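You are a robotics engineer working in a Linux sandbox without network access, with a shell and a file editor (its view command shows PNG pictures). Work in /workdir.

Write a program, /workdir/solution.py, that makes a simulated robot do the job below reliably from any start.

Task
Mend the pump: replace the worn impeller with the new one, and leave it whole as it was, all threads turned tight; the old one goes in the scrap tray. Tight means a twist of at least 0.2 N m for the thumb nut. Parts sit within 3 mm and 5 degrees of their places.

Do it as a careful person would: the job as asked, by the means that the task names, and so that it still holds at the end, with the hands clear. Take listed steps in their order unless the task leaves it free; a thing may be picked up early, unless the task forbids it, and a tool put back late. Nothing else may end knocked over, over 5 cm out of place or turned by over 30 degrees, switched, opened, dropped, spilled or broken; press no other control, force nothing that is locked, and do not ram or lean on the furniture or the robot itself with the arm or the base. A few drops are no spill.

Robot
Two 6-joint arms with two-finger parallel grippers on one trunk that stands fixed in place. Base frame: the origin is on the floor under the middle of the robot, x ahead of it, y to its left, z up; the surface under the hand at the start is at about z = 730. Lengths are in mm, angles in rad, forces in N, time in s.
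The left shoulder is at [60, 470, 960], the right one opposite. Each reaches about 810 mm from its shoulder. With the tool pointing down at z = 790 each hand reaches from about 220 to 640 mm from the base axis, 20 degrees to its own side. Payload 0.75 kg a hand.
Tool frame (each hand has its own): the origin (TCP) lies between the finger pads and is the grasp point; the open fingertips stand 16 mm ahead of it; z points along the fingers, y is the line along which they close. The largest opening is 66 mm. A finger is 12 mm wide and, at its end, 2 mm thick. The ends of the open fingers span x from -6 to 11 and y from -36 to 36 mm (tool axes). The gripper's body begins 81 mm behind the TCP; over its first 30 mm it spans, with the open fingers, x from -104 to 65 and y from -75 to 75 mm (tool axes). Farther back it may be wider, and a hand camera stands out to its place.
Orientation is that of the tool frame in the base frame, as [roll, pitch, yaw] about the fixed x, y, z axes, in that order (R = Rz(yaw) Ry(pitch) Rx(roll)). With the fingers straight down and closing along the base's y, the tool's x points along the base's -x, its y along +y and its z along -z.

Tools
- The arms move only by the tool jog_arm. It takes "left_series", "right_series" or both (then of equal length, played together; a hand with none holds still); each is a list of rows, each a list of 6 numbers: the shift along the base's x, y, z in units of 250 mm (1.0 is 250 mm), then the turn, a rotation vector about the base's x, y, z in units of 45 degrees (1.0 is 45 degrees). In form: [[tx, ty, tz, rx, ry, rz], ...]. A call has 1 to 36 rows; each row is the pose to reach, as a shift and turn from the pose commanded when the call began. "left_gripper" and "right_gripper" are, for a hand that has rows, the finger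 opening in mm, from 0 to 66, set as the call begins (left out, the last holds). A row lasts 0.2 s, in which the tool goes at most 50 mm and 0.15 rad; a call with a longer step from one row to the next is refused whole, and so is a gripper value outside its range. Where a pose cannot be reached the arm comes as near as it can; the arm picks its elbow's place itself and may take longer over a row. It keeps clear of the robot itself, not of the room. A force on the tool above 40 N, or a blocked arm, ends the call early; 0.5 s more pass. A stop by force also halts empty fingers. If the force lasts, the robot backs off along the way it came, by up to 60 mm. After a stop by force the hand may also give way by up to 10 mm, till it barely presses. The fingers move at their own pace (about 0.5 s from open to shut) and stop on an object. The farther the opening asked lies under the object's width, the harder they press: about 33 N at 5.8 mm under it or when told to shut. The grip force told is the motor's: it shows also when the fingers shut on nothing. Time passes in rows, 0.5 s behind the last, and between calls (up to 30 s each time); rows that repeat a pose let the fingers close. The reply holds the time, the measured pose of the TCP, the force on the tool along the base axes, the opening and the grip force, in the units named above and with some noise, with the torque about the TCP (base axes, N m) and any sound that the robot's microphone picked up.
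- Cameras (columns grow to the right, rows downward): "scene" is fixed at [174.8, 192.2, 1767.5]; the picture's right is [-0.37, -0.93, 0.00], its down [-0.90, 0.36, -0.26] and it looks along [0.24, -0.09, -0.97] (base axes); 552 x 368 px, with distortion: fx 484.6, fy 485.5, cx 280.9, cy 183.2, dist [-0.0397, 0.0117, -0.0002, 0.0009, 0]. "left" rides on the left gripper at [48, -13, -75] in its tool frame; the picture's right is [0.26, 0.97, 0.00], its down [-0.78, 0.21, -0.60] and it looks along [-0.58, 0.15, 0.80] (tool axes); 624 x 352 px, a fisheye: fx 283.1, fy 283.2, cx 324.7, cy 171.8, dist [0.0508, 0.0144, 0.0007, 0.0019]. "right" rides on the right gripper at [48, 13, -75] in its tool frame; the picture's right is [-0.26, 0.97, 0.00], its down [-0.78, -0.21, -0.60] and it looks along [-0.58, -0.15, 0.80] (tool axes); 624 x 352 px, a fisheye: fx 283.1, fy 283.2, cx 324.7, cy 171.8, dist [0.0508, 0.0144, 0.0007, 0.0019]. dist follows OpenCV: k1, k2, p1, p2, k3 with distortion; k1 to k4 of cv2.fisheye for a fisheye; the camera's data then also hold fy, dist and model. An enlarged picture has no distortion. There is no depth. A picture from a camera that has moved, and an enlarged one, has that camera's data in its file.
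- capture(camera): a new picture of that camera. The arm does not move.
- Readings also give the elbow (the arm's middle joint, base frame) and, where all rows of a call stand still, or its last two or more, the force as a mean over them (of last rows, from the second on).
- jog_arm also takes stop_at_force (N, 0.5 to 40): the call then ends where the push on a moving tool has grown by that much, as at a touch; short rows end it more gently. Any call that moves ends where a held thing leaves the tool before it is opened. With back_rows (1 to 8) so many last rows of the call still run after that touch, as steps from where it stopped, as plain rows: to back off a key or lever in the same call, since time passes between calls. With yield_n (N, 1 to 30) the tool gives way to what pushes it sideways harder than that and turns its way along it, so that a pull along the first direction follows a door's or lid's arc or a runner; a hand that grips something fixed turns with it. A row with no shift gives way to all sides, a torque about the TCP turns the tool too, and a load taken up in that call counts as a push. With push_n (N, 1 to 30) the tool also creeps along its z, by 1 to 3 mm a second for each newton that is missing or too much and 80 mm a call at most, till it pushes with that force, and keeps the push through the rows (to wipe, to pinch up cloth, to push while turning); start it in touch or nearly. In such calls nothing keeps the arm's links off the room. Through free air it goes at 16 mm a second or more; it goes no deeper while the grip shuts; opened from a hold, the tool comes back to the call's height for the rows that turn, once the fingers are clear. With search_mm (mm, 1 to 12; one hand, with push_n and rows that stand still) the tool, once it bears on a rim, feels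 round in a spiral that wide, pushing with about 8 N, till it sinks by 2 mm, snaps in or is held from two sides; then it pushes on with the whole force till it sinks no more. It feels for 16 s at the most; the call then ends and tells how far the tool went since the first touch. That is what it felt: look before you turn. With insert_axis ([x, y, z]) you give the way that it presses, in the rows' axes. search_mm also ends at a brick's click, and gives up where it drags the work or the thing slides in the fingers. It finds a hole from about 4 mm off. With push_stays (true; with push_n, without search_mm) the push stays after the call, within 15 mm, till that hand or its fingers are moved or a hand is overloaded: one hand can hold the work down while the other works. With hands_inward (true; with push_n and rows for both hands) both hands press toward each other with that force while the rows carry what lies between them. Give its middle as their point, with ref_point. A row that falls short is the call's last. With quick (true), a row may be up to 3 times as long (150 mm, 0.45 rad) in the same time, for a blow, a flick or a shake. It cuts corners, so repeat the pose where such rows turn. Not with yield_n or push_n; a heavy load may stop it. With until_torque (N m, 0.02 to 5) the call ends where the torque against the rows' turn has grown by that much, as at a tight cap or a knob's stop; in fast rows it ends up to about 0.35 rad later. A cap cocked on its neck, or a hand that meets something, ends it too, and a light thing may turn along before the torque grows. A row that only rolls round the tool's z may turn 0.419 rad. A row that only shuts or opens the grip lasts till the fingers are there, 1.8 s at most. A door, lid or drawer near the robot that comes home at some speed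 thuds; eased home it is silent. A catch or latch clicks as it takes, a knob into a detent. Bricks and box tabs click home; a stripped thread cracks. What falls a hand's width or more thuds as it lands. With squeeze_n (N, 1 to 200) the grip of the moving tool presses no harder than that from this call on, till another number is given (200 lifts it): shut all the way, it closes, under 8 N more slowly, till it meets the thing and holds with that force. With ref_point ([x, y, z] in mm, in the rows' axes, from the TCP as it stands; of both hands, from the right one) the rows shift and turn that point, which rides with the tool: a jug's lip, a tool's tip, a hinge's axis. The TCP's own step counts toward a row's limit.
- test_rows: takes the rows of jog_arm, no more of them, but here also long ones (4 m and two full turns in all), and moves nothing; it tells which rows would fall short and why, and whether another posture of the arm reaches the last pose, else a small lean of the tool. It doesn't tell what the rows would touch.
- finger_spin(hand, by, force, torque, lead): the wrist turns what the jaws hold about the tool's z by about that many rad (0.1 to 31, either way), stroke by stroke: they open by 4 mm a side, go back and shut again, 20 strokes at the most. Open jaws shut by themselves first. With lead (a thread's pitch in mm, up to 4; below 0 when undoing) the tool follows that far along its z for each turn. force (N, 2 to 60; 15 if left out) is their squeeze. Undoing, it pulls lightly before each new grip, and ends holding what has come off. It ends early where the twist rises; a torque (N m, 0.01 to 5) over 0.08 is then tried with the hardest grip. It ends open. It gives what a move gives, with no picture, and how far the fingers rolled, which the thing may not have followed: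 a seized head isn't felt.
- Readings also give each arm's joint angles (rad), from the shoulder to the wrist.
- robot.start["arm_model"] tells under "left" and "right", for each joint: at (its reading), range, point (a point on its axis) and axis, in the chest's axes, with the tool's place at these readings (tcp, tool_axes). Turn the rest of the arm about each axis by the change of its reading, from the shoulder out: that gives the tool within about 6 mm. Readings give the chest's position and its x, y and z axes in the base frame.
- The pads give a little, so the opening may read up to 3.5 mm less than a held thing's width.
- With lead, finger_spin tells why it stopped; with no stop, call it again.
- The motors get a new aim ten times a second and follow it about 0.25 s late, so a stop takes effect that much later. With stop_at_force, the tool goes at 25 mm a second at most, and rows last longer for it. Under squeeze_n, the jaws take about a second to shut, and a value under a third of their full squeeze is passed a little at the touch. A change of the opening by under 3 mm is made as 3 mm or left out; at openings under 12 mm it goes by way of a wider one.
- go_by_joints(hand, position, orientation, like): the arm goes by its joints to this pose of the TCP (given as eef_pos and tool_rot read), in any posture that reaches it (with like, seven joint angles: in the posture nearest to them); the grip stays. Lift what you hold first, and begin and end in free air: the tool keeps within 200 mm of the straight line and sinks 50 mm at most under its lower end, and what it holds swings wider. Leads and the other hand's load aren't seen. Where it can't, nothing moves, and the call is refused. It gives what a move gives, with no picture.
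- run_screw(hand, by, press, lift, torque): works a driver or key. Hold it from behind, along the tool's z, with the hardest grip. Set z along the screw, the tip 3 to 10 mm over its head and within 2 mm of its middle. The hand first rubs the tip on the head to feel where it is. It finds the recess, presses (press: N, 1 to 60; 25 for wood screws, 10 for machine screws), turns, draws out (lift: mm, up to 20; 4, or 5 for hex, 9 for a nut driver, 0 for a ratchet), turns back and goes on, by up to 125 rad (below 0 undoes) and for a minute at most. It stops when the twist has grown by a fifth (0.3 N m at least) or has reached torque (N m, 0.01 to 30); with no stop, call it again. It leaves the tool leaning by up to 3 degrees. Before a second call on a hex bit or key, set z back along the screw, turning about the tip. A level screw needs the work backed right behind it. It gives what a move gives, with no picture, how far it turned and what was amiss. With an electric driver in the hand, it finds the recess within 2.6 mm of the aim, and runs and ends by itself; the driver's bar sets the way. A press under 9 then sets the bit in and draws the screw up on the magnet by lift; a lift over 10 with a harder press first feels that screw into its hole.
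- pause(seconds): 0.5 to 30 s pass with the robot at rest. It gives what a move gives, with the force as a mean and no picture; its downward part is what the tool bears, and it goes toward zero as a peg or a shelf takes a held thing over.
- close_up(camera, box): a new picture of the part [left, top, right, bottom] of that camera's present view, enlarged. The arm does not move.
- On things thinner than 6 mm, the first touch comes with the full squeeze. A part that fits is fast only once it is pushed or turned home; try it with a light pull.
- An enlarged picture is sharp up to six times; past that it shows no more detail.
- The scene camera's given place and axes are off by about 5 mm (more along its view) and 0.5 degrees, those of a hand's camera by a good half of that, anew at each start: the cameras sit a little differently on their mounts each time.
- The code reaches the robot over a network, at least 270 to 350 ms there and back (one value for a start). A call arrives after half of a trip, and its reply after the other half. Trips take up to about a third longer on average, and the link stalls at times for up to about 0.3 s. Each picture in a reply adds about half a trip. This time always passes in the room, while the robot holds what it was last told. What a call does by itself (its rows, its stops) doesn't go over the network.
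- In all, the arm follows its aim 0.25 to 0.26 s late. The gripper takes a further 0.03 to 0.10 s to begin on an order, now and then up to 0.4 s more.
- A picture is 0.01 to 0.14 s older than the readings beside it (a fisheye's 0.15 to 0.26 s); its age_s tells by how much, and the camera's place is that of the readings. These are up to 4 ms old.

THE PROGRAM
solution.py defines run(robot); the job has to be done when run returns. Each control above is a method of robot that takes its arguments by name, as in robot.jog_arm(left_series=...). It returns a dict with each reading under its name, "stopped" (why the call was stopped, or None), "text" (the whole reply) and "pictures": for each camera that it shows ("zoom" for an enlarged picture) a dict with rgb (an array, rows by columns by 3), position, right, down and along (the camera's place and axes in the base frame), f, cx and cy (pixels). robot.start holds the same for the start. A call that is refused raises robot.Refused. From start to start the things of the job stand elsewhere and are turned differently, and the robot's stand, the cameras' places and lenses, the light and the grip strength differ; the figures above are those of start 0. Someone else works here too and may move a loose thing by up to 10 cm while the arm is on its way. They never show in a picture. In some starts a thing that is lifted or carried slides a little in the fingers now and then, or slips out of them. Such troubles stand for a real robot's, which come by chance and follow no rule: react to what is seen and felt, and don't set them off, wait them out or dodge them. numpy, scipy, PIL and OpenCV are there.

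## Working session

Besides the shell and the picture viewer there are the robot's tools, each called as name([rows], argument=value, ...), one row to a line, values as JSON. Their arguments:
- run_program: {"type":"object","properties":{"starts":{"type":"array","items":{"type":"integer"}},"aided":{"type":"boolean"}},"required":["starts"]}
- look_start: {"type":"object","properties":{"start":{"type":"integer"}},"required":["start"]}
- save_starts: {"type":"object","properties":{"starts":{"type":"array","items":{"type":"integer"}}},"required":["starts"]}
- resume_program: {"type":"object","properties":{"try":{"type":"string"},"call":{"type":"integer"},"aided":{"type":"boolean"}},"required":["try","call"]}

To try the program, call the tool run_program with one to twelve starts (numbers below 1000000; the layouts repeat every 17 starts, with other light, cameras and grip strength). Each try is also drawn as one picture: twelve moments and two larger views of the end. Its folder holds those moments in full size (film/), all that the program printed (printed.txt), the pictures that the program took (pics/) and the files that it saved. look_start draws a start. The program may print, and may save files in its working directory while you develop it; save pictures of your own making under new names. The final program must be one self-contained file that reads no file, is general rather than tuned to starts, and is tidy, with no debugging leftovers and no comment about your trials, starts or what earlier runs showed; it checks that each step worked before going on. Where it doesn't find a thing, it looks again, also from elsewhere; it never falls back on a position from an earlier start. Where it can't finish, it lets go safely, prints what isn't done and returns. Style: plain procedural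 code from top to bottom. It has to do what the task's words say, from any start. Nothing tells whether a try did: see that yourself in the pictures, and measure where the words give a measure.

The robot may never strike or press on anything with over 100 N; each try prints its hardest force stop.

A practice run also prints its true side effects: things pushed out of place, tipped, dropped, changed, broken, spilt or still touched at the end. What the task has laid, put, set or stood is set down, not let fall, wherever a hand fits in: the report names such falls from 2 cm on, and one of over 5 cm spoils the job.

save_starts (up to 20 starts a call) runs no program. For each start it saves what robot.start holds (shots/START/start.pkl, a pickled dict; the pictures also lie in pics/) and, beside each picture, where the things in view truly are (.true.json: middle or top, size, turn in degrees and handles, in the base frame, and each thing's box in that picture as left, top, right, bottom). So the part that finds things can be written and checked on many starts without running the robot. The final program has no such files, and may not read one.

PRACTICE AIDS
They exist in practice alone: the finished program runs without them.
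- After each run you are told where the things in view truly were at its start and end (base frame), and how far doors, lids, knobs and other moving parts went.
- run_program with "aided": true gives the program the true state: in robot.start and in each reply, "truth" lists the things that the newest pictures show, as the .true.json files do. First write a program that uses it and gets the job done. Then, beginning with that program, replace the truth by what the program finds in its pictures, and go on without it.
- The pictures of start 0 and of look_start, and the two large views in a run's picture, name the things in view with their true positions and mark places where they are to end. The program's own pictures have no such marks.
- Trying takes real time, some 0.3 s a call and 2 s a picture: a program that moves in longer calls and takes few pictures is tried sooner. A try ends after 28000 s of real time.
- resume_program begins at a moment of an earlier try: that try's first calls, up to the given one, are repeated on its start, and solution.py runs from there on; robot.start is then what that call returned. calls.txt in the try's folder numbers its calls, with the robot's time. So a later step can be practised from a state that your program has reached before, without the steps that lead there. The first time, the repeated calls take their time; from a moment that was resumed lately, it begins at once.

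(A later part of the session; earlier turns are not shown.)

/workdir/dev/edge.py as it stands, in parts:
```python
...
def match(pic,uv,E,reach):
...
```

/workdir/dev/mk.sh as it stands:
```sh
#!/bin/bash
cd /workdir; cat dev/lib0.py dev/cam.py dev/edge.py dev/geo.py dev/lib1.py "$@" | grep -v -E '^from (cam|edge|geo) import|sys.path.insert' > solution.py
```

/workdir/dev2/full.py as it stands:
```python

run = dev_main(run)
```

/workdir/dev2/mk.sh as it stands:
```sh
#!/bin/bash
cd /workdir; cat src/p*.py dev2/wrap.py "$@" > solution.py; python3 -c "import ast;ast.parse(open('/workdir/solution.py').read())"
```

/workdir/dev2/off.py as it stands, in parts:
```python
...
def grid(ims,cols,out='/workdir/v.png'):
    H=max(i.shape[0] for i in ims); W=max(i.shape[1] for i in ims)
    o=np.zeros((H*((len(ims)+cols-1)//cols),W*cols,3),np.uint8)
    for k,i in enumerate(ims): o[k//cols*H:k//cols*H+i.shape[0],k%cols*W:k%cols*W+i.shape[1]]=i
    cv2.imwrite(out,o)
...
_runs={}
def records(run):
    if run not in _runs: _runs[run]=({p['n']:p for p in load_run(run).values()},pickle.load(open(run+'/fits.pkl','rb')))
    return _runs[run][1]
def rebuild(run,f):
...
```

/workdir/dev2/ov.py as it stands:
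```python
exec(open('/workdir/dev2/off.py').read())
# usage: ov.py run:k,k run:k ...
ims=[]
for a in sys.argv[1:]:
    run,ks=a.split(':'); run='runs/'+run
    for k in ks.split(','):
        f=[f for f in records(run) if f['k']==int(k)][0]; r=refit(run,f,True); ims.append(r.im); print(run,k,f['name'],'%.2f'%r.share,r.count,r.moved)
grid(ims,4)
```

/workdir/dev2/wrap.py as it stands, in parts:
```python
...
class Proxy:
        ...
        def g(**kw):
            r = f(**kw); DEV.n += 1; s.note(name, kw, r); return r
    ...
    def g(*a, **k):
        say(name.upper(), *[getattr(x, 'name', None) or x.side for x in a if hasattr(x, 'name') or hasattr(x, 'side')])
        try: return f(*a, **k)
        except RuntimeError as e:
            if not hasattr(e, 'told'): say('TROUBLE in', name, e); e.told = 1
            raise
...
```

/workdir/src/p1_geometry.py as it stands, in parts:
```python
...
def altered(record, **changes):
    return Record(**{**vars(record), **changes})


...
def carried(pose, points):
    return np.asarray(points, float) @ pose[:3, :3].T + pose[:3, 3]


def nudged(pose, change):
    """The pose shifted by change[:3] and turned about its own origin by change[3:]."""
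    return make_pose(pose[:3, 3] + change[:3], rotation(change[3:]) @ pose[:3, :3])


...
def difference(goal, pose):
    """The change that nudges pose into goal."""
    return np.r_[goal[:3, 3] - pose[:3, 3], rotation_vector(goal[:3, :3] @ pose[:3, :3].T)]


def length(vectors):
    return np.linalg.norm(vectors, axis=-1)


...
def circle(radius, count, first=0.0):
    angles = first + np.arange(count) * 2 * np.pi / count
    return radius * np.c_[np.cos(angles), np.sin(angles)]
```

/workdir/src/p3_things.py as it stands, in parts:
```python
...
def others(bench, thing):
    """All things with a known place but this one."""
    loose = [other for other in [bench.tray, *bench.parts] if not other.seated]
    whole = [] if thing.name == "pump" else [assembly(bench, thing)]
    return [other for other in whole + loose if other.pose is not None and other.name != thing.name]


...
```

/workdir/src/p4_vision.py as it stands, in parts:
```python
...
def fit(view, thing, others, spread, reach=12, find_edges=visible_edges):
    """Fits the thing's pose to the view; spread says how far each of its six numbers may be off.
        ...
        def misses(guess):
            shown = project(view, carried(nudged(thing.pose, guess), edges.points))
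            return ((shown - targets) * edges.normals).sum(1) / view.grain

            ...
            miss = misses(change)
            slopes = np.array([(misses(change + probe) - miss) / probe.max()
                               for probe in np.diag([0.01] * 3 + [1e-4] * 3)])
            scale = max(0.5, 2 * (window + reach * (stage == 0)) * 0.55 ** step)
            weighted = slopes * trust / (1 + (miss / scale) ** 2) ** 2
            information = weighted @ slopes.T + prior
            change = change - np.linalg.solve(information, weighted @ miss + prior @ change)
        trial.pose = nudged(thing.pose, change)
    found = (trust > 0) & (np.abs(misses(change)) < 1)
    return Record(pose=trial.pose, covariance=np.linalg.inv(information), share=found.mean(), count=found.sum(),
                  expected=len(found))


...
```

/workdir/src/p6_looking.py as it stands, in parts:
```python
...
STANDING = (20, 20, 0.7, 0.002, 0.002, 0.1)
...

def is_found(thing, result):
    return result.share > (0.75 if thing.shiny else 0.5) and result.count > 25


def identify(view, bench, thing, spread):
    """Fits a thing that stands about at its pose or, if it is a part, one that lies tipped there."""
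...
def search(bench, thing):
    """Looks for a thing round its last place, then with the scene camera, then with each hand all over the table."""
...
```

```bash
cd /workdir && python3 - <<'E'
import re
p='src/p4_vision.py'; s=open(p).read()
s=s.replace("""    found = (trust > 0) & (np.abs(misses(change)) < 1)
""","""    play = 0.6 * view.focal[0] / view.grain / length(carried(trial.pose, edges.points) - view.pose[:3, 3])
    found = (trust > 0) & (np.abs(misses(change)) < np.clip(play, 1, 1.6))
""")
open(p,'w').write(s)
E
cat > dev2/t13.py <<'E'
exec(open('/workdir/dev2/off.py').read())
# true vs false shares
import collections
rng=np.random.default_rng(0)
T=collections.defaultdict(list); F=collections.defaultdict(list)
for run in sys.argv[1:]:
    run='runs/'+run
    for f in records(run):
        if tuple(f['spread'])!=STANDING or f['result'].share<0.4: continue
        v,b,t=rebuild(run,f); oth=[b.ground,*others(b,t)]
        r=fit(v,t,oth,STANDING); T[f['name']].append(r.share)
        for k in range(3):
            d=circle(rng.uniform(t.radius*.7+15,t.radius+60),1,rng.uniform(0,7))[0]
            r=identify(v,b,altered(t,pose=nudged(t.pose,np.r_[d,0,0,0,0])),STANDING)
            if r.count>25 and length((r.pose-t.pose)[:3,3])>4: F[f['name']].append(r.share)
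for k in T: print(k,'true',np.sort(T[k])[:8],'false',np.sort(F[k])[::-1][:6],len(F[k]))
E
time python3 dev2/t13.py 020_start0
```

```text
pump true [0.5  0.53 0.54 0.54 0.55 0.56 0.6  0.61] false [0.24 0.2  0.16 0.15 0.15 0.14] 33
right thumb nut true [1. 1.] false [] 0
left thumb nut true [1. 1.] false [] 0
strainer true [0.86 0.87] false [] 0
cover true [0.91 0.93] false [0.14] 1
hub cap true [0.96 0.97 0.98 0.99 0.99 1.  ] false [] 0
scrap tray true [0.79] false [] 0
worn impeller true [0.81] false [] 0
new impeller true [0.75] false [] 0
real	1m56.450s
user	1m55.491s
sys	0m0.157s
```

```bash
cd /workdir && python3 - <<'E'
p='src/p6_looking.py'; s=open(p).read()
s=s.replace("""def is_found(thing, result):
    return result.share > (0.75 if thing.shiny else 0.5) and result.count > 25
""","""def is_found(thing, result):
    enough = 0.75 if thing.shiny else 0.4 if thing.name == "pump" else 0.5
    return result.share > enough and result.count > 25
""")
open(p,'w').write(s)
E
dev2/mk.sh dev2/full.py
cat > dev2/sum.py <<'E'
import sys,re,glob,os
for a in sys.argv[1:]:
  for run in sorted(glob.glob('/workdir/runs/%s*'%a)):
    if not os.path.exists(run+'/dev.txt'): continue
    L=open(run+'/dev.txt').read().split('\n'); out=[]; step=''; tw=[]
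    for i,l in enumerate(L):
        m=re.match(r'\[(\d+) (\d+)s\] +(.*)',l)
        if not m:
            if l.strip(): out.append(l[:140])
            continue
        n,t,x=m.groups()
        if x.startswith('CHECKPOINT'): step=x.split()[1]
        if x.startswith('TROUBLE'): out.append('%s@%s %s'%(step,n,x[11:]))
        elif x.startswith('FEEL'): out.append('%s@%s feel%s'%(step,n,x[6:9]))
        elif x.startswith('STOP') and 'torque grew' not in x: out.append('%s@%s %s'%(step,n,x[:110]))
        elif x.startswith('TEXT') and not re.search('heard: (pop|snap)$',x): out.append('%s@%s %s'%(step,n,x[:110]))
        elif x.startswith('PULL_TIGHT'):
            k=i+3; v=[]
            while k<len(L) and ' roll ' in L[k] and ' None ' in L[k]: v.append(float(re.search(r'T \[(.*?)\]',L[k]).group(1).split()[-1])); k+=1
            tw.append('%d:%.2f'%(len(v),v[-1] if v else 0))
    print(os.path.basename(run),'n',n,'t',t,'twist',tw,'|',' ; '.join(out))
E
python3 dev2/sum.py 020; nproc; free -g | head -2
```

```text
020_start0 n 539 t 1181 twist ['5:0.34', '9:0.35', '8:0.36'] | 08@238 insert the pump is not where it was ; 08@265 insert the pump is not where it was ; 11@386 feel1.5 ; 12@453 feel1.5 ; 12@504 is_on_seat the left thumb nut is not where it was
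2
               total        used        free      shared  buff/cache   available
Mem:               3           0           3           0           0           3
```

run_program(starts=[1,2,3,4], aided=true)

```text
start 1: the program ran to its end; ended at 1161 s after 498 calls; force stops 0; side effects: none; picture: runs/021_start1/film.png
truly, at the start (base frame, mm): new impeller middle [470.0, -142.0, 753.0], turned 120.0 degrees; pump cover middle [429.0, 130.0, 852.0], turned -90.0 degrees; inlet strainer middle [429.0, 130.0, 863.0], turned -90.0 degrees; thumb nut middle [429.0, 196.0, 858.0], turned -90.0 degrees; thumb nut middle [429.0, 64.0, 858.0], turned -90.0 degrees; scrap tray top [339.0, -140.0, 746.0], turned -90.0 degrees; scrap tray middle [339.0, -140.0, 754.0], turned -90.0 degrees; coolant pump middle [436.0, 130.0, 802.0], turned -90.0 degrees; pump board middle [409.0, 130.0, 742.0], turned -90.0 degrees
truly, at the end (base frame, mm): pump cover middle [431.0, 128.0, 852.0], turned -90.0 degrees; inlet strainer middle [431.0, 128.0, 863.0], turned -90.0 degrees; thumb nut middle [431.0, 195.0, 858.0], turned -20.0 degrees; thumb nut middle [430.0, 63.0, 858.0], turned -31.0 degrees; worn impeller middle [340.0, -141.0, 757.0], turned -104.0 degrees; scrap tray top [339.0, -140.0, 746.0], turned -90.0 degrees
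The pump is mended.

start 2: the program ran to its end; ended at 1145 s after 506 calls; force stops 0; side effects: none; picture: runs/021_start2/film.png
truly, at the start (base frame, mm): new impeller middle [617.0, -195.0, 753.0], turned 136.0 degrees; pump cover middle [529.0, 130.0, 852.0], turned -90.0 degrees; inlet strainer middle [529.0, 130.0, 863.0], turned -90.0 degrees; thumb nut middle [529.0, 196.0, 858.0], turned -90.0 degrees; thumb nut middle [529.0, 64.0, 858.0], turned -90.0 degrees; scrap tray top [439.0, -140.0, 746.0], turned -90.0 degrees; scrap tray middle [439.0, -140.0, 754.0], turned -90.0 degrees; coolant pump middle [536.0, 130.0, 802.0], turned -90.0 degrees; pump board middle [509.0, 130.0, 742.0], turned -90.0 degrees
truly, at the end (base frame, mm): pump cover middle [530.0, 130.0, 852.0], turned -90.0 degrees; inlet strainer middle [529.0, 130.0, 863.0], turned -90.0 degrees; thumb nut middle [530.0, 197.0, 858.0], turned -87.0 degrees; thumb nut middle [529.0, 65.0, 858.0], turned -19.0 degrees; worn impeller middle [440.0, -140.0, 757.0], turned -115.0 degrees; scrap tray top [439.0, -140.0, 746.0], turned -90.0 degrees
Trouble: the new impeller slipped out of the fingers.
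The pump is mended.

start 3: the program ran to its end; ended at 698 s after 293 calls; force stops 0; side effects: none; picture: runs/021_start3/film.png
truly, at the start (base frame, mm): new impeller middle [624.0, -146.0, 752.0], turned -8.0 degrees; pump cover middle [479.0, 130.0, 852.0], turned -90.0 degrees; inlet strainer middle [479.0, 130.0, 863.0], turned -90.0 degrees; thumb nut middle [479.0, 196.0, 858.0], turned -90.0 degrees; thumb nut middle [479.0, 64.0, 858.0], turned -90.0 degrees; scrap tray top [480.0, -37.0, 746.0], turned 93.0 degrees; coolant pump middle [486.0, 130.0, 802.0], turned -90.0 degrees; scrap tray middle [480.0, -37.0, 754.0], turned 93.0 degrees; pump board middle [459.0, 130.0, 742.0], turned -90.0 degrees
truly, at the end (base frame, mm): new impeller middle [624.0, -146.0, 752.0], turned -8.0 degrees; pump cover middle [529.0, 434.0, 754.0], turned -90.0 degrees; inlet strainer middle [396.0, 434.0, 759.0], turned -90.0 degrees; hub cap middle [550.0, 309.0, 749.0], turned -89.0 degrees; thumb nut middle [479.0, 309.0, 750.0], turned 12.0 degrees; thumb nut middle [410.0, 308.0, 750.0], turned 2.0 degrees; worn impeller middle [347.0, -4.0, 753.0], turned -100.0 degrees; scrap tray top [480.0, -37.0, 746.0], turned 93.0 degrees
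Trouble: the worn impeller is not where it was.
Trouble: the scrap tray is not where it was.
Trouble: the scrap tray is not where it was.
Trouble: the scrap tray is not where it was.
Trouble: the scrap tray is not where it was.
Trouble: the scrap tray is not where it was.
Not done: lay the worn impeller in the scrap tray; fit the new impeller; press on the hub cap; fit the cover; fit the strainer; tighten the right thumb nut; tighten the left thumb nut.

start 4: the program ran to its end; ended at 1125 s after 508 calls; force stops 0; side effects: none; picture: runs/021_start4/film.png
truly, at the start (base frame, mm): new impeller middle [446.0, -21.0, 753.0], turned -179.0 degrees; pump cover middle [429.0, 130.0, 852.0], turned -90.0 degrees; inlet strainer middle [429.0, 130.0, 863.0], turned -90.0 degrees; thumb nut middle [429.0, 196.0, 858.0], turned -90.0 degrees; thumb nut middle [429.0, 64.0, 858.0], turned -90.0 degrees; scrap tray top [339.0, -140.0, 746.0], turned -90.0 degrees; coolant pump middle [436.0, 130.0, 802.0], turned -90.0 degrees; pump board middle [409.0, 130.0, 742.0], turned -90.0 degrees; scrap tray middle [339.0, -140.0, 754.0], turned -90.0 degrees
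truly, at the end (base frame, mm): pump cover middle [430.0, 130.0, 852.0], turned -90.0 degrees; inlet strainer middle [430.0, 129.0, 863.0], turned -90.0 degrees; thumb nut middle [430.0, 196.0, 858.0], turned -26.0 degrees; thumb nut middle [430.0, 64.0, 858.0], turned -135.0 degrees; worn impeller middle [339.0, -141.0, 757.0], turned 164.0 degrees; scrap tray top [339.0, -140.0, 746.0], turned -90.0 degrees
Trouble: the worn impeller is not where it was.
The pump is mended.
```

```bash
cd /workdir; python3 dev2/sum.py 021 022 023 024
```

```text
021_start1 n 498 t 1161 twist ['9:0.36', '9:0.39'] | 10@348 feel1.5 ; 10@349 feel2.5 ; 10@350 feel3.5 ; 11@377 feel1.5 ; 11@378 feel2.5
021_start2 n 506 t 1145 twist ['7:0.35', '7:0.33'] | 07@244 STOP stopped in row 5 (left hand): the held thing left the tool; the commanded pose is now the measured one ; 07@244 TEXT stopped in row 5 (left hand): the held thing left the tool; the commanded pose is now the measured one ; 07@245 insert the new impeller slipped out of the fingers ; 10@363 feel1.5 ; 11@388 feel1.5 ; 11@389 feel2.5
021_start3 n 293 t 698 twist [] | 06@200 pick the worn impeller is not where it was ; 06@217 scrap the scrap tray is not where it was ; 06@235 scrap the scrap tray is not where it was ; 06@249 scrap the scrap tray is not where it was ; 06@267 scrap the scrap tray is not where it was ; 06@281 scrap the scrap tray is not where it was
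021_start4 n 508 t 1125 twist ['15:0.38', '6:0.38'] | 06@202 pick the worn impeller is not where it was
```

```bash
cd /workdir && cat > dev2/lg.sh <<'E'
#!/bin/bash
# lg.sh run from to [pattern-to-drop]
awk -F'[][ ]' -v a=$2 -v b=$3 '($2>=a&&$2<=b)' /workdir/runs/$1/dev.txt | grep -v -E "${4:-^$}" | sed -E 's/ +/ /g; s/ [0-9]+s\]/]/; s/\.0([,)])/\1/g' | cut -c1-${W:-170}
E
chmod +x dev2/lg.sh; dev2/lg.sh 021_start3 0 10 "move"; dev2/lg.sh 021_start3 183 235 "move|fingers|settle"; dev2/lg.sh 021_start4 188 208 "move|fingers|settle"
```

```text
[0] CHECKPOINT 00 call 0
[0] SURVEY
[4] SEARCH pump
[4] SPOT_FROM_AFAR pump
[6] SEARCH scrap tray
[6] SPOT_FROM_AFAR scrap tray
[8] SEARCH new impeller
[8] SPOT_FROM_AFAR new impeller
[197] calib right [ 0.68 -0.06 -0.65 1.8 1.34 -0.18] [ 6.02 -2.47 -0.73] [ 0.65 1.65 -0.7 -0.16 -0.44 -0.01]
[197] PICK right worn impeller
[200] TROUBLE in pick the worn impeller is not where it was
[200] RECOVER
[203] SEARCH worn impeller
[203] SPOT_FROM_HAND right worn impeller
[206] SCRAP
[206] PICK right worn impeller
[217] TROUBLE in scrap the scrap tray is not where it was
[217] RECOVER
[219] SEARCH scrap tray
[219] SPOT_FROM_HAND right scrap tray
[221] SPOT_FROM_HAND right scrap tray
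[223] SPOT_FROM_HAND right scrap tray
[226] SPOT_FROM_AFAR scrap tray
[228] SCRAP
[235] TROUBLE in scrap the scrap tray is not where it was
[235] RECOVER
[199] calib right [ 0.38 0.06 -0.01 -0.14 -0.76 -1.87] [ 6.98 -8.15 1.8 ] [ 2.47 0.16 -0.64 -0.27 0.03 0.01]
[199] PICK right worn impeller
[202] TROUBLE in pick the worn impeller is not where it was
[202] RECOVER
[205] SEARCH worn impeller
[205] SPOT_FROM_HAND right worn impeller
[208] SCRAP
[208] PICK right worn impeller
```

```bash
cd /workdir && sed -i 's/grep -v -E "${4:-^$}"/grep -v -E "\\] +(${4:-xxx}) "/' dev2/lg.sh; dev2/lg.sh 021_start3 0 10 "move"; dev2/lg.sh 021_start3 186 235 "move|fingers|settle" | grep -v "fingers share"; dev2/lg.sh 021_start4 188 208 "move|fingers|settle"| grep -v "fingers share"
```

```text
[0] CHECKPOINT 00 call 0
[0] SURVEY
[4] SEARCH pump
[4] SPOT_FROM_AFAR pump
[6] fit 1 pump share 0.80 n 655 (473.5 137.5 749.9 | h -0.2 tilt 0.1 0) moved [ 0.69 1.83 7.94 -0.01 0.14 -0.2 ] 
[6] SEARCH scrap tray
[6] SPOT_FROM_AFAR scrap tray
[8] fit 2 scrap tray share 0.85 n 227 (473.6 -30.2 750.9 | h 93.0 tilt -0.0 -0) moved [-4.65 0.18 8.94 0.03 -0.01 3.02] 
[8] SEARCH new impeller
[8] SPOT_FROM_AFAR new impeller
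[10] fit 3 new impeller share 0.44 n 76 (624.2 -140.0 742.7 | h 0.5 tilt 0.0 -0) moved [ 8.73 -1.48 0.74 0. 0.02 0.5 ] [(624, -146, 752, -8, 17)]
[10] fit 4 new impeller share 0.67 n 109 (616.7 -140.0 744.5 | h 4.0 tilt 15.2 0.1) moved [ 1.22 -1.44 2.5 0.41 15.36 3.99] [(624, -146, 752, -8, 17)]
[10] fit 5 new impeller share 0.65 n 106 (616.9 -140.1 744.5 | h -3.9 tilt 14.1 0.1) moved [ 1.52 -1.49 2.54 -14.82 14.65 -2.05] [(624, -146, 752, -8, 17)]
[10] fit 6 new impeller share 0.66 n 108 (615.9 -140.0 746.1 | h 1.0 tilt 15.3 0.1) moved [ 0.51 -1.43 4.09 0.11 1.15 0.96] [(624, -146, 752, -8, 17)]
[10] fit 7 new impeller share 0.70 n 112 (615.8 -140.0 746.2 | h 0.1 tilt 15.6 0.1) moved [ 0.34 -1.42 4.2 14.13 15.76 -1.84] [(624, -146, 752, -8, 17)]
[10] fit 8 new impeller share 0.43 n 51 (610.0 -141.3 741.8 | h -0.0 tilt -16.4 -2.3) moved [-5.48 -2.72 -0.18 2.34 -2.28 0.28] [(624, -146, 752, -8, 17)]
[187] fit 43 worn impeller share 0.95 n 144 (343.2 2.4 741.9 | h -21.2 tilt 0.0 -0) moved [-0.58 0.64 -0.11 0. 0.01 -1.78] [(349, -7, 753, -110, 0)]
[191] fit 44 pump share 0.78 n 274 (488.2 129.4 739.7 | h -0.4 tilt -1.6 1) moved [14.57 -8.18 -2.41 -1.03 -1.59 -0.46] [(486, 130, 802, -90, 0)]
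[193] fit 45 pump share 0.76 n 258 (474.8 138.2 743.1 | h -0.3 tilt -0.5 0.1) moved [ 1.18 0.55 1.01 -0.08 -0.51 -0.37] [(486, 130, 802, -90, 0)]
[195] fit 46 pump share 0.81 n 200 (472.1 137.0 741.2 | h 0.2 tilt 0.1 -0.2) moved [-1.5 -0.57 -0.86 0.21 0.06 0.12] [(486, 130, 802, -90, 0)]
[197] fit 47 pump share 0.71 n 236 (476.1 134.2 743.2 | h -0.3 tilt 0.0 -0) moved [ 2.53 -3.44 1.09 0.03 0.04 -0.44] [(486, 130, 802, -90, 0)]
[197] calib right [ 0.68 -0.06 -0.65 1.8 1.34 -0.18] [ 6.02 -2.47 -0.73] [ 0.65 1.65 -0.7 -0.16 -0.44 -0.01]
[197] PICK right worn impeller
[200] fit 53 worn impeller share 0.12 n 15 (339.8 -1.4 741.9 | h -21.2 tilt 0.0 -0) moved [-3.44 -3.82 -0.02 0. 0. -0. ] [(360, -35, 753, -111, 0)]
[200] fit 54 worn impeller share 0.08 n 8 (340.9 -2.1 740.3 | h -21.0 tilt -0.8 3.3) moved [-2.33 -4.47 -1.58 -3.27 -0.82 0.13] [(360, -35, 753, -111, 0)]
[200] fit 55 worn impeller share 0.12 n 15 (336.3 -5.2 744.6 | h -21.1 tilt -5.8 -6.3) moved [-6.88 -7.56 2.7 -8. -5.77 -0.65] [(360, -35, 753, -111, 0)]
[200] fit 56 worn impeller share 0.08 n 12 (347.4 -0.8 744.4 | h -21.2 tilt 16.5 -2.6) moved [ 4.19 -3.17 2.47 2.61 2.43 -0.4 ] [(360, -35, 753, -111, 0)]
[200] fit 57 worn impeller share 0.16 n 21 (340.6 -0.7 738.5 | h -21.1 tilt 0.1 15.4) moved [-2.6 -3.06 -3.35 -1.24 0.08 0.05] [(360, -35, 753, -111, 0)]
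[200] fit 58 worn impeller share 0.15 n 18 (338.3 -3.0 739.4 | h -21.2 tilt -11.3 0.4) moved [-4.95 -5.37 -2.48 -0.43 2.98 -0.12] [(360, -35, 753, -111, 0)]
[200] TROUBLE in pick the worn impeller is not where it was
[200] RECOVER
[203] SEARCH worn impeller
[203] SPOT_FROM_HAND right worn impeller
[206] fit 59 worn impeller share 0.92 n 152 (356.5 -30.5 740.9 | h 0.5 tilt -0.0 0) moved [ 0.7 1.69 -1.07 -0.01 -0.04 0.5 ] [(360, -35, 753, -111, 0)]
[206] SCRAP
[206] PICK right worn impeller
[209] fit 60 worn impeller share 0.92 n 124 (355.4 -29.0 741.9 | h 2.0 tilt -0.0 0) moved [-1.07 1.48 -0.15 -0.02 -0.01 1.53] [(360, -35, 753, -111, 0)]
[217] fit 61 scrap tray share 0.24 n 32 (496.3 -28.2 742.0 | h -86.2 tilt 0.0 0) moved [22.68 1.97 0.01 -0. 0. 0.73] [(480, -37, 754, 93, 0)]
[217] TROUBLE in scrap the scrap tray is not where it was
[217] RECOVER
[219] SEARCH scrap tray
[219] SPOT_FROM_HAND right scrap tray
[221] SPOT_FROM_HAND right scrap tray
[223] SPOT_FROM_HAND right scrap tray
[226] SPOT_FROM_AFAR scrap tray
[228] fit 62 scrap tray share 0.84 n 226 (473.6 -30.2 750.9 | h 93.0 tilt -0.0 -0) moved [-4.66 0.19 8.91 0.03 -0.01 3.02] 
[228] SCRAP
[231] fit 63 scrap tray share 0.54 n 37 (453.9 -31.4 741.7 | h -86.4 tilt -0.0 0) moved [-19.64 -1.23 -0.33 -0. -0. 0.56] [(480, -37, 754, 93, 0)]
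[235] fit 64 scrap tray share 0.42 n 28 (453.8 -30.2 741.9 | h -87.1 tilt 0.0 0) moved [-0.12 1.17 0.21 -0. 0. -0.69] [(480, -37, 754, 93, 0)]
[235] TROUBLE in scrap the scrap tray is not where it was
[235] RECOVER
[189] fit 38 worn impeller share 0.92 n 139 (304.1 2.5 742.0 | h -21.1 tilt 0.0 -0) moved [-1.07 0.75 -0.03 0.02 0.01 -1.47] [(298, 7, 753, -110, 0)]
[193] fit 39 pump share 0.73 n 230 (433.4 125.3 737.7 | h -1.8 tilt 0.7 0.4) moved [-1.29 1.44 -4.18 -0.41 0.71 -2.26] [(436, 129, 802, -90, 0)]
[195] fit 40 pump share 0.78 n 250 (433.7 125.0 742.7 | h 0.5 tilt 0.1 -0.3) moved [-1.04 1.23 0.74 0.26 0.14 0.06] [(436, 129, 802, -90, 0)]
[197] fit 41 pump share 0.78 n 182 (434.6 123.5 741.3 | h 0.5 tilt 0.2 0) moved [-0.14 -0.33 -0.65 -0.01 0.16 -0.01] [(436, 129, 802, -90, 0)]
[199] fit 42 pump share 0.70 n 241 (436.1 124.1 741.5 | h 0.1 tilt 0.1 -0.2) moved [ 1.39 0.27 -0.39 0.16 0.1 -0.38] [(436, 129, 802, -90, 0)]
[199] fit 43 pump share 0.70 n 241 (436.1 124.1 741.5 | h 0.1 tilt 0.1 -0.2) moved [ 1.39 0.27 -0.39 0.16 0.1 -0.38] [(436, 129, 802, -90, 0)]
[199] fit 44 pump share 0.72 n 248 (436.0 123.8 741.6 | h 0.0 tilt 0.1 -0.1) moved [-3.3 5.35 2.37 0.7 0.12 5.09] [(436, 129, 802, -90, 0)]
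[199] calib right [ 0.38 0.06 -0.01 -0.14 -0.76 -1.87] [ 6.98 -8.15 1.8 ] [ 2.47 0.16 -0.64 -0.27 0.03 0.01]
[199] PICK right worn impeller
[202] fit 50 worn impeller share 0.02 n 3 (300.5 9.8 742.0 | h -21.1 tilt 0.0 -0) moved [-3.65 7.25 -0. 0. 0. 0. ] [(356, -13, 753, -108, 0)]
[202] fit 51 worn impeller share 0.02 n 3 (302.2 11.7 741.9 | h -21.1 tilt -0.5 -0.7) moved [-1.92 9.15 -0.1 0.7 -0.52 0.01] [(356, -13, 753, -108, 0)]
[202] fit 52 worn impeller share 0.01 n 1 (304.0 2.5 742.0 | h -21.1 tilt 0.0 -14.2) moved [-0.09 0.04 -0.01 0.01 0.02 0. ] [(356, -13, 753, -108, 0)]
[202] fit 53 worn impeller share 0.04 n 7 (309.6 -0.2 742.1 | h -21.1 tilt 18.1 -0.1) moved [ 5.46 -2.71 0.17 0.07 4.13 -0.01] [(356, -13, 753, -108, 0)]
[202] fit 54 worn impeller share 0.03 n 5 (313.6 -1.8 742.9 | h -21.1 tilt -2.4 14) moved [ 9.51 -4.33 0.92 0.13 -2.4 0.3 ] [(356, -13, 753, -108, 0)]
[202] fit 55 worn impeller share 0.03 n 3 (314.5 0.4 743.3 | h -21.1 tilt -15.8 -0.3) moved [10.41 -2.13 1.35 0.25 -1.69 0.02] [(356, -13, 753, -108, 0)]
[202] TROUBLE in pick the worn impeller is not where it was
[202] RECOVER
[205] SEARCH worn impeller
[205] SPOT_FROM_HAND right worn impeller
[208] fit 56 worn impeller share 0.98 n 155 (362.6 -19.2 741.0 | h 0.1 tilt 0.0 0) moved [ 1.88 0.31 -1.04 -0.03 0.04 0.07] [(356, -13, 753, -108, 0)]
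[208] SCRAP
[208] PICK right worn impeller
```

```bash
cd /workdir && cat > dev2/pic.py <<'E'
exec(open('/workdir/dev2/off.py').read())
# pic.py run:n,n ... -> raw pictures by call number
ims=[]
for a in sys.argv[1:]:
    run,ks=a.split(':'); run='runs/'+run; records(run); P=_runs[run][0]
    for k in ks.split(','):
        p=P[int(k)]; im=cv2.imread(p['file']); s=min(624/im.shape[1],368/im.shape[0]); im=cv2.resize(im,None,fx=s,fy=s,interpolation=cv2.INTER_AREA)
        cv2.putText(im,'%s %s'%(run[5:],k),(3,14),cv2.FONT_HERSHEY_SIMPLEX,.45,(0,255,255),1); ims.append(im)
grid(ims,2 if len(ims)<5 else 3)
E
python3 dev2/pic.py 021_start3:217,221,223,227,231,235; cp v.png v2.png; python3 dev2/ov.py 021_start3:61,63,64,47
```

```text
runs/021_start3 61 scrap tray 0.24 32 [22.68  1.97  0.01 -0.    0.    0.73]
runs/021_start3 63 scrap tray 0.54 37 [-19.64  -1.23  -0.33  -0.    -0.     0.56]
runs/021_start3 64 scrap tray 0.42 28 [-0.12  1.17  0.21 -0.    0.   -0.69]
runs/021_start3 47 pump 0.71 236 [ 2.53 -3.44  1.09  0.03  0.04 -0.44]
```

View /workdir/v2.png

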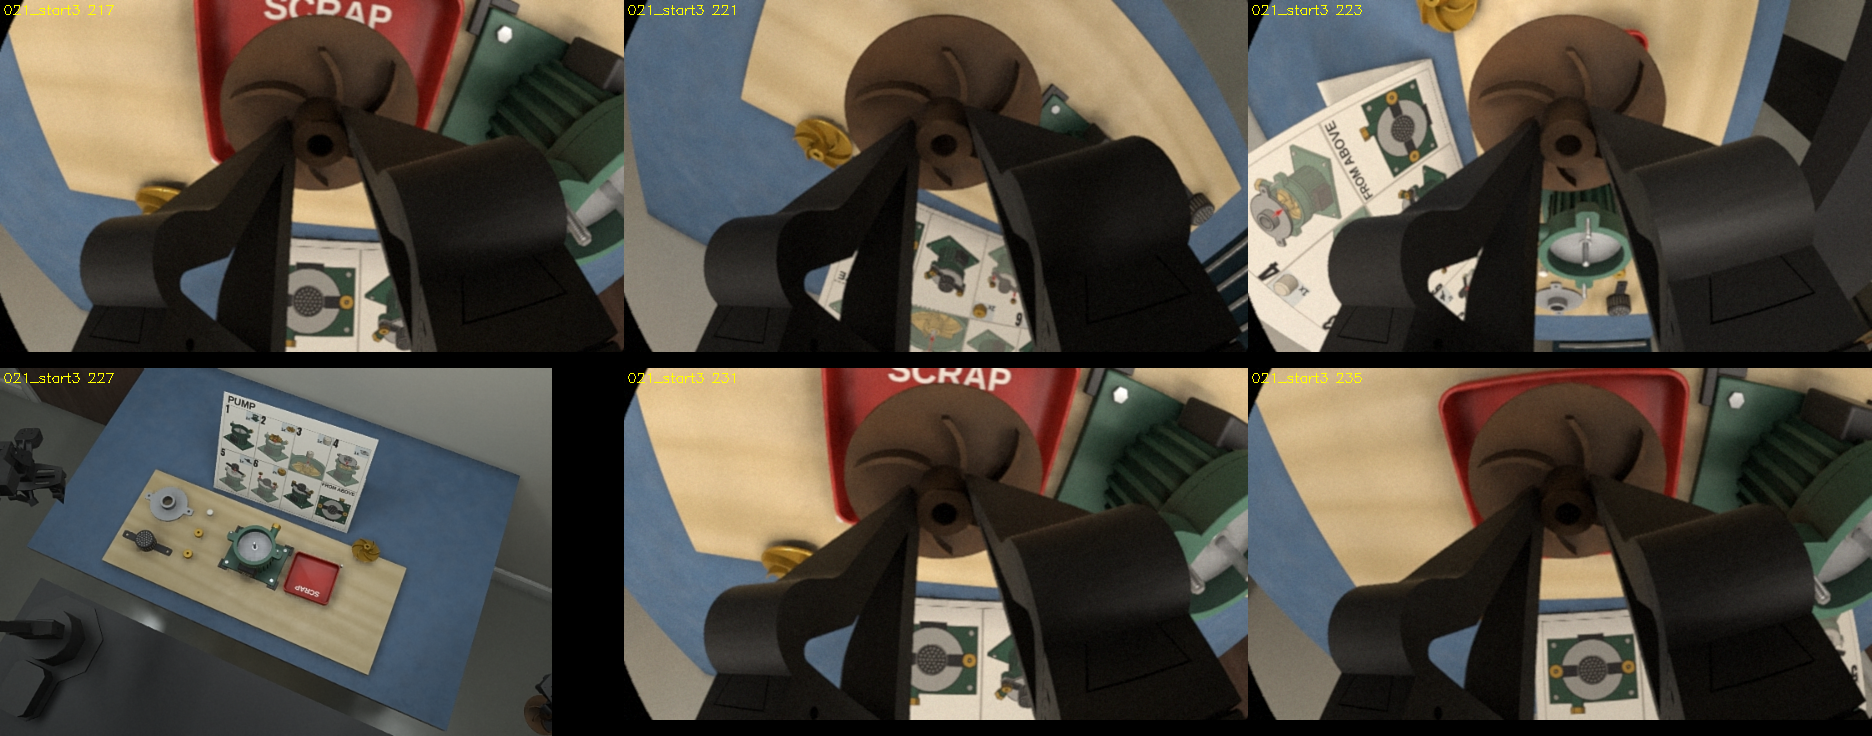

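View /workdir/v.png

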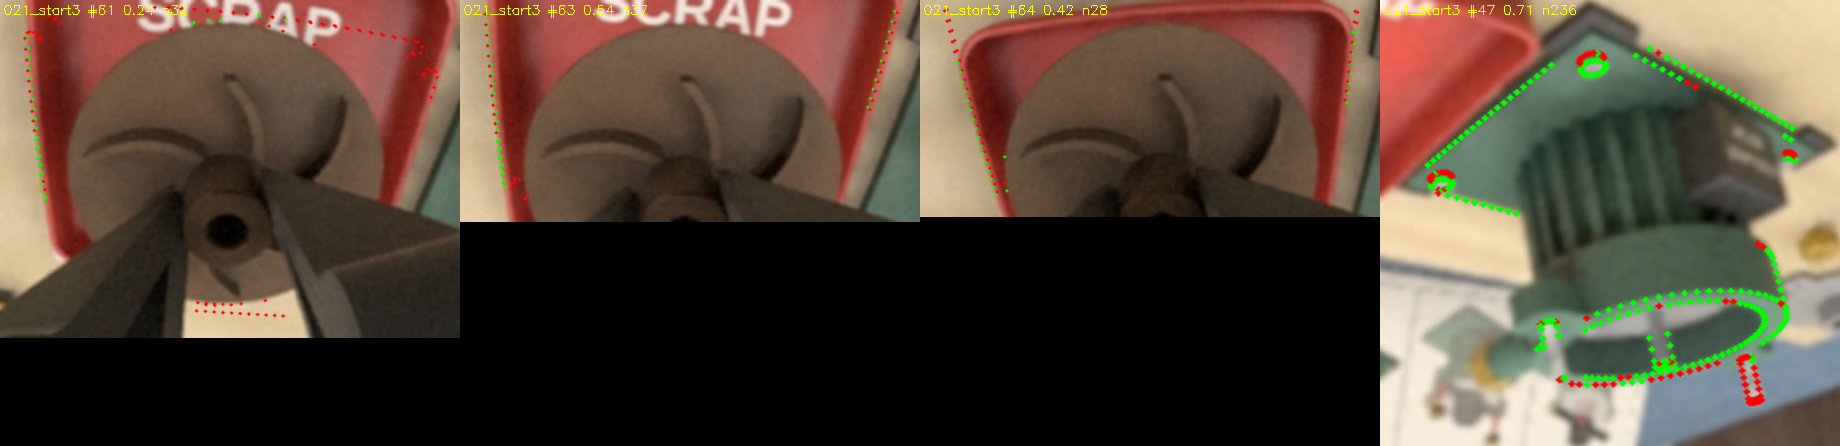

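```bash
cd /workdir && cat > dev2/t14.py <<'E'
exec(open('/workdir/dev2/off.py').read())
rng=np.random.default_rng(0)
for run in sys.argv[1:]:
    run='runs/'+run
    for f in records(run):
        if tuple(f['spread'])!=STANDING or not any(f['held']) or f['name']!='scrap tray': continue
        v,b,t=rebuild(run,f); oth=[b.ground,*others(b,t)]
        for sp in (3,1.5):
            S=(sp,sp,0.7,0.002,0.002,0.02)
            r=fit(v,t,oth,S); 
            fs=[]
            for k in range(8):
                d=circle(rng.uniform(15,60),1,rng.uniform(0,7))[0]
                q=fit(v,altered(t,pose=nudged(t.pose,np.r_[d,0,0,0,0])),oth,S); fs.append((round(q.share,2),int(length((q.pose-r.pose)[:3,3]))))
            print(run,f['k'],sp,'%.2f'%r.share,r.count,r.expected,difference(r.pose,t.pose)[:3],sorted(fs)[::-1][:4])
E
python3 dev2/t14.py 020_start0 021_start1 021_start2 021_start3 021_start4 | sed 's/np.float64//g'; dev2/lg.sh 021_start2 236 262 "settle" | cut -c1-150
```

```text
runs/020_start0 39 3 0.80 78 97 [ 2.12 -3.58  0.19] [((0.44), 13), ((0.42), 49), ((0.4), 49), ((0.4), 36)]
runs/020_start0 39 1.5 0.78 74 95 [ 2.01 -3.4   0.25] [((0.16), 16), ((0.08), 31), ((0.06), 42), ((0.06), 42)]
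runs/021_start1 49 3 0.78 76 98 [ 3.96 -1.3   0.16] [((0.46), 32), ((0.43), 28), ((0.23), 18), ((0.06), 23)]
runs/021_start1 49 1.5 0.77 75 98 [ 3.78 -1.06  0.15] [((0.55), 33), ((0.45), 27), ((0.42), 51), ((0.3), 13)]
runs/021_start2 58 3 0.58 40 69 [-0.16 -2.32  0.13] [((0.35), 42), ((0.27), 17), ((0.21), 36), ((0.13), 34)]
runs/021_start2 58 1.5 0.58 40 69 [-0.19 -2.27  0.21] [((0.34), 14), ((0.02), 18), ((0.01), 37), ((0.0), 60)]
runs/021_start3 61 3 0.66 35 53 [0.39 0.5  0.31] [((0.24), 50), ((0.24), 35), ((0.22), 43), ((0.19), 25)]
runs/021_start3 61 1.5 0.58 30 52 [-0.02  0.46  0.42] [((0.49), 29), ((0.25), 47), ((0.04), 26), ((0.02), 49)]
runs/021_start3 63 3 0.52 33 63 [ 0.01 -0.16 -0.39] [((0.48), 26), ((0.14), 48), ((0.07), 51), ((0.04), 51)]
runs/021_start3 63 1.5 0.60 38 63 [ 0.01 -0.1  -0.37] [((0.43), 12), ((0.32), 14), ((0.24), 33), ((0.08), 35)]
runs/021_start3 64 3 0.44 28 63 [-0.07  1.21  0.25] [((0.64), 29), ((0.62), 29), ((0.45), 20), ((0.4), 31)]
runs/021_start3 64 1.5 0.46 29 63 [-0.06  1.18  0.26] [((0.62), 24), ((0.09), 56), ((0.09), 45), ((0.0), 52)]
runs/021_start3 66 3 0.73 38 52 [-0.03  0.42  0.13] [((0.34), 9), ((0.16), 57), ((0.16), 46), ((0.12), 61)]
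runs/021_start3 66 1.5 0.74 39 53 [-0.02  0.4   0.16] [((0.55), 17), ((0.32), 16), ((0.15), 20), ((0.08), 54)]
runs/021_start3 68 3 0.56 35 62 [-0.    0.04 -0.46] [((0.37), 47), ((0.12), 40), ((0.1), 37), ((0.05), 53)]
runs/021_start3 68 1.5 0.55 34 62 [-0.    0.02 -0.43] [((0.29), 21), ((0.24), 36), ((0.22), 15), ((0.21), 44)]
runs/021_start3 69 3 0.44 30 68 [-0.05  0.86  0.27] [((0.45), 30), ((0.41), 33), ((0.35), 41), ((0.24), 33)]
runs/021_start3 69 1.5 0.45 30 66 [-0.05  0.84  0.26] [((0.17), 38), ((0.16), 30), ((0.0), 58), ((0.0), 56)]
runs/021_start3 71 3 0.77 40 52 [-0.03  0.38  0.17] [((0.54), 35), ((0.26), 20), ((0.13), 57), ((0.04), 32)]
runs/021_start3 71 1.5 0.79 41 52 [-0.02  0.37  0.18] [((0.44), 48), ((0.42), 20), ((0.16), 22), ((0.06), 40)]
runs/021_start4 58 3 0.78 75 96 [-0.09 -2.42  0.11] [((0.57), 58), ((0.35), 37), ((0.34), 22), ((0.24), 39)]
runs/021_start4 58 1.5 0.79 78 99 [-0.27 -2.    0.06] [((0.28), 13), ((0.11), 45), ((0.06), 34), ((0.05), 43)]
[236] fit 68 pump share 0.70 n 149 (526.8 140.3 742.1 | h -0.1 tilt 0.0 0) moved [ 0.21 -0.07 0.24 -0.03 0.01 0.01] [(536, 130, 802, -90, 0)]
[236] PICK left new impeller
[237] move left (396.8 12.2 924.0 | h -53.8 tilt 0.0 0) off [ 0.27 -0.35 4.29 -0.17 -0.25 0.07] F [-4.3 5.3 -1.5] T [-0.04 0. -0.04] w 65.9 0
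[238] move left (396.8 12.2 813.5 | h -53.8 tilt 0.0 0) off [-0.56 -0.18 -0.41 -0.14 0.09 -0.15] F [-0.5 2.3 -0.6] T [-0.08 0.02 0. ] w 65.9 0
[239] fit 69 new impeller share 0.79 n 116 (397.6 10.9 742.4 | h 25.0 tilt 0.0 -0) moved [ 0.81 -1.26 0.36 0.01 0. -1.54] [(399, 2, 753, 165, 0)]
[240] move left (397.6 10.9 787.9 | h -53.8 tilt 0.0 0) off [ 0.23 -0.27 0.23 -0.1 0.03 -0.06] F [-0.5 0.6 0.4] T [-0.03 0.01 0.01] w 32.9 0
[241] move left (397.6 10.9 771.9 | h -53.8 tilt 0.0 0) off [ 0.18 -0.08 0.71 -0.19 0.02 0.19] F [ 2.2 -2.9 -0.4] T [0.05 0.13 0.02] w 32.9 0
[242] fingers 0 F [ 1.8 -3.8 -0.3] T [ 0.09 -0.01 0.01] w 19.2 33
[243] move left (397.8 10.9 783.6 | h -53.8 tilt 0.1 -0.1) off [-1.19 1.57 -5.65 0.35 0.21 0.01] F [-0.2 1.2 -3.8] T [-0.11 -0.04 0. ] w 19.2 33
[243] INSERT left
[244] STOP stopped in row 5 (left hand): the held thing left the tool; the commanded pose is now the measured one
[244] TEXT stopped in row 5 (left hand): the held thing left the tool; the commanded pose is now the measured one
[245] TROUBLE in insert the new impeller slipped out of the fingers
[245] RECOVER
[246] fingers 32 F [-1.9 3.2 -0.1] T [-0.08 -0.04 0.01] w 31.8 0
[247] move left (396.5 13.8 880.8 | h -53.6 tilt -0.2 0.5) off [ 0.26 0.37 0.4 -0.11 -0.13 0.08] F [-0.6 1.3 -1.4] T [-0.05 -0.02 0.02] w 31.8 0
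[248] move left (396.8 14.2 924.0 | h -53.5 tilt -0.1 0.4) off [-0.04 0.58 1.5 0.04 -0.1 0.1 ] F [-5.8 6.3 -1.7] T [-0.09 -0.09 -0.02] w 31.8 0
[248] SEARCH new impeller
[248] SPOT_FROM_HAND left new impeller
[249] move left (360.7 62.7 964.0 | h -53.7 tilt 0.0 0) off [ 0.68 -0.34 -2.06 -0.16 -0.11 -0.09] F [ 2.8 -3. 0. ] T [ 0.03 0.03 -0.01] w 65.9 0
[251] fit 70 new impeller share 0.79 n 131 (395.5 16.2 742.5 | h 0.0 tilt 0.0 -0) moved [-3.8 -1.23 0.55 0.03 0.03 0.01] [(398, 7, 753, 163, 0)]
[251] INSTALL new impeller
[252] move left (526.8 140.3 962.0 | h -35.5 tilt 0.0 0) off [-0.71 -0.98 4.4 -1.44 -1.98 -0.06] F [ 3.8 -2.7 2.3] T [ 0.08 0.07 -0.02] w 65.9 0
[253] move left (526.8 140.3 914.6 | h -35.5 tilt 0.0 0) off [ 0.5 -0.13 -2.41 -0.05 -0.04 -0.11] F [ 7.7 -5.6 2.2] T [0.05 0.14 0. ] w 65.9 0
[254] fit 71 pump share 0.71 n 146 (526.5 140.3 742.1 | h -0.0 tilt 0.0 0) moved [-0.27 -0.09 0.07 -0.03 0.01 0.07] [(536, 130, 802, -90, 0)]
[254] PICK left new impeller
[255] move left (527.0 140.5 924.0 | h -35.6 tilt 0.1 -0) off [ 0.31 0.17 4.56 -0.22 -0.38 0.01] F [-8.1 5.2 -3. ] T [-0.07 -0.13 0.02] w 65.9 0
[256] move left (395.5 16.2 924.0 | h -53.7 tilt 0.0 0) off [-0.06 0.47 0.1 0.15 0.15 0.11] F [-4.3 7.1 -2. ] T [-0.1 -0.05 0. ] w 65.9 0
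[257] move left (395.5 16.2 813.5 | h -53.7 tilt 0.0 0) off [-0.35 -0.35 1.99 -0.01 -0.09 -0.06] F [-0.2 1.3 -0.7] T [ 0.09 0.13 -0.03] w 65.9 0
[258] fit 72 new impeller share 0.74 n 102 (396.1 15.9 742.2 | h -0.5 tilt -0.0 -0) moved [ 0.54 -0.29 0.18 0.01 -0. -0.5 ] [(398, 7, 753, 163, 0)]
[259] move left (396.1 15.9 787.7 | h -53.7 tilt 0.0 0) off [-0.23 -0.84 0.79 -0.05 -0.11 -0.23] F [ 1.5 -2.2 0.5] T [0.01 0.09 0. ] w 32.9 0
[260] move left (396.1 15.9 771.7 | h -53.7 tilt 0.0 0) off [-0.27 0.25 0.69 -0.01 -0.08 -0.1 ] F [-1.4 1.8 0.3] T [0.04 0.07 0.03] w 32.9 0
[261] fingers 0 F [ 2.6 -3.3 0.9] T [ 0.12 0.22 -0.01] w 19.2 32
[262] move left (396.0 15.8 783.4 | h -53.8 tilt 0.1 -0.1) off [-0.88 1.89 -6.64 0.49 0.32 -0.03] F [ 2.2 -2.2 -3.2] T [0.06 0.07 0.02] w 19.2 33
[262] INSERT left
```

```bash
cd /workdir && cat > dev2/ins.py <<'E'
import sys,re,glob,os,numpy as np
np.set_printoptions(precision=1,suppress=True,linewidth=170)
def mv(l):
    m=re.search(r'move \w+ \((\S+) (\S+) (\S+) \| h (\S+) tilt (\S+) (\S+)\) off \[(.*?)\] F \[(.*?)\]',l)
    return m and (np.array(list(map(float,m.groups()[:6]))),np.array(m.group(7).split(),float),np.array(m.group(8).split(),float))
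rows=[]
for a in sys.argv[1:]:
  for run in sorted(glob.glob('/workdir/runs/%s*'%a)):
    L=open(run+'/dev.txt').read().split('\n')
    for i,l in enumerate(L):
        if 'INSERT' not in l: continue
        k=i+1
        while 'CHECK_GRASP' not in L[k] and 'TROUBLE' not in L[k]: k+=1
        if 'TROUBLE' in L[k]: continue
        f=re.search(r'fit \d+ (.*?) share (\S+) n (\d+).*moved \[(.*?)\]',L[k+1]); M=[]; feel=0
        while ' fingers ' not in L[k] and 'TROUBLE' not in L[k]:
            if mv(L[k]): M.append(mv(L[k]))
            feel+='FEEL' in L[k]; k+=1
        if len(M)<3: continue
        h=np.radians(M[0][0][3]); R=np.array([[np.cos(h),np.sin(h)],[-np.sin(h),np.cos(h)]])
        d=M[-1][0][:2]+M[-1][1][:2]-M[0][0][:2]; g=np.array(f.group(4).split(),float)
        rows.append((f.group(1),'%-14s %-15s feel %d  fwd/left'%(os.path.basename(run),f.group(1),feel),R@d,'dh %.1f'%(M[-1][0][3]+M[-1][1][5]-M[0][0][3]),'dz %.1f'%(M[-1][1][2]-2.5),'grasp fix',R@g[:2],'%.1f'%g[2],'first off',R@M[1][1][:2],'TROUBLE' if 'TROUBLE' in L[k] else ''))
for r in sorted(rows,key=lambda r:r[0]): print(*r[1:])
E
python3 dev2/ins.py 020 021
```

```text
020_start0     cover           feel 0  fwd/left [ 1.5 -0. ] dh -0.3 dz -0.2 grasp fix [0.4 0.3] -0.3 first off [ 0.3 -0.2] 
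021_start1     cover           feel 0  fwd/left [1.3 0.6] dh -0.0 dz -0.1 grasp fix [-0.1  0.3] 0.2 first off [1.1 0.4] 
021_start2     cover           feel 0  fwd/left [-0.  -0.4] dh -0.1 dz 0.4 grasp fix [-0.5  0.4] 0.2 first off [-0.9 -0.6] 
021_start4     cover           feel 0  fwd/left [0.3 0.4] dh 0.1 dz -0.1 grasp fix [0.5 0.3] 0.2 first off [-0.2 -0.3] 
020_start0     hub cap         feel 0  fwd/left [0.2 0.4] dh 0.2 dz -2.0 grasp fix [-0.1  0.2] 0.1 first off [-0.1 -0.1] 
021_start1     hub cap         feel 0  fwd/left [0.  0.2] dh 0.1 dz -1.9 grasp fix [-0.2  0.2] 0.7 first off [-0.5  0.3] 
021_start2     hub cap         feel 0  fwd/left [0.2 0.4] dh 0.1 dz -1.8 grasp fix [1.3 0.6] 1.3 first off [-0.   0.3] 
021_start4     hub cap         feel 0  fwd/left [ 0.3 -0.1] dh 0.0 dz -2.0 grasp fix [0.1 0.4] 1.0 first off [0.2 0.5] 
020_start0     left thumb nut  feel 1  fwd/left [-0.5  0.3] dh 0.1 dz 0.1 grasp fix [0.1 0.2] -0.1 first off [1.  0.5] 
021_start1     left thumb nut  feel 0  fwd/left [-0.4  1.1] dh 0.0 dz 1.3 grasp fix [0.  0.1] 1.0 first off [-0.6  1. ] 
021_start2     left thumb nut  feel 0  fwd/left [0.1 0.7] dh 0.2 dz 0.6 grasp fix [0.6 0.3] 0.1 first off [0.2 0.9] 
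021_start4     left thumb nut  feel 0  fwd/left [-0.3 -0.8] dh -0.3 dz 0.3 grasp fix [-0.7  0.4] 0.7 first off [ 0.2 -0.8] 
020_start0     new impeller    feel 0  fwd/left [ 1.  -0.3] dh -0.2 dz -0.2 grasp fix [0.7 0. ] 0.1 first off [0.7 0.1] 
021_start1     new impeller    feel 0  fwd/left [-0.5  0.7] dh -0.0 dz 1.1 grasp fix [ 0.7 -0.1] -0.8 first off [-0.3  0.4] 
021_start2     new impeller    feel 0  fwd/left [ 1.  -0.1] dh 0.2 dz -0.8 grasp fix [0.4 0.4] -0.3 first off [0.6 0.4] 
021_start4     new impeller    feel 0  fwd/left [0.3 0.1] dh -0.1 dz 0.8 grasp fix [1.7 0.2] -1.4 first off [0.5 0.2] 
020_start0     right thumb nut feel 1  fwd/left [-1.6 -0.3] dh -0.2 dz 0.4 grasp fix [-0.5  0.3] -0.1 first off [ 0.2 -0.3] 
021_start1     right thumb nut feel 2  fwd/left [-1.3  0.1] dh 0.2 dz 0.2 grasp fix [0.4 0.2] 0.8 first off [2.2 0.2] 
021_start2     right thumb nut feel 2  fwd/left [-1.7 -0.8] dh 0.1 dz 0.5 grasp fix [0.2 0.1] -0.5 first off [2.1 0.7] 
021_start4     right thumb nut feel 0  fwd/left [-0.2 -0.2] dh -0.1 dz 0.4 grasp fix [-0.4  0.4] 0.8 first off [-0.5 -0.3] 
020_start0     strainer        feel 0  fwd/left [ 0.4 -0.2] dh 0.1 dz 0.6 grasp fix [-0.1  0. ] 0.4 first off [ 0.3 -0.3] 
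021_start1     strainer        feel 3  fwd/left [-0.2  0.1] dh 0.4 dz 0.7 grasp fix [-0.3 -0.2] 0.3 first off [1.2 0.7] 
021_start2     strainer        feel 1  fwd/left [-0.5 -0.5] dh -0.0 dz 0.2 grasp fix [ 0.5 -0. ] 0.1 first off [ 0.9 -0.2] 
021_start4     strainer        feel 0  fwd/left [ 0.6 -0. ] dh -0.1 dz 0.9 grasp fix [ 0.6 -0. ] 0.8 first off [-0.1 -0. ] 
```

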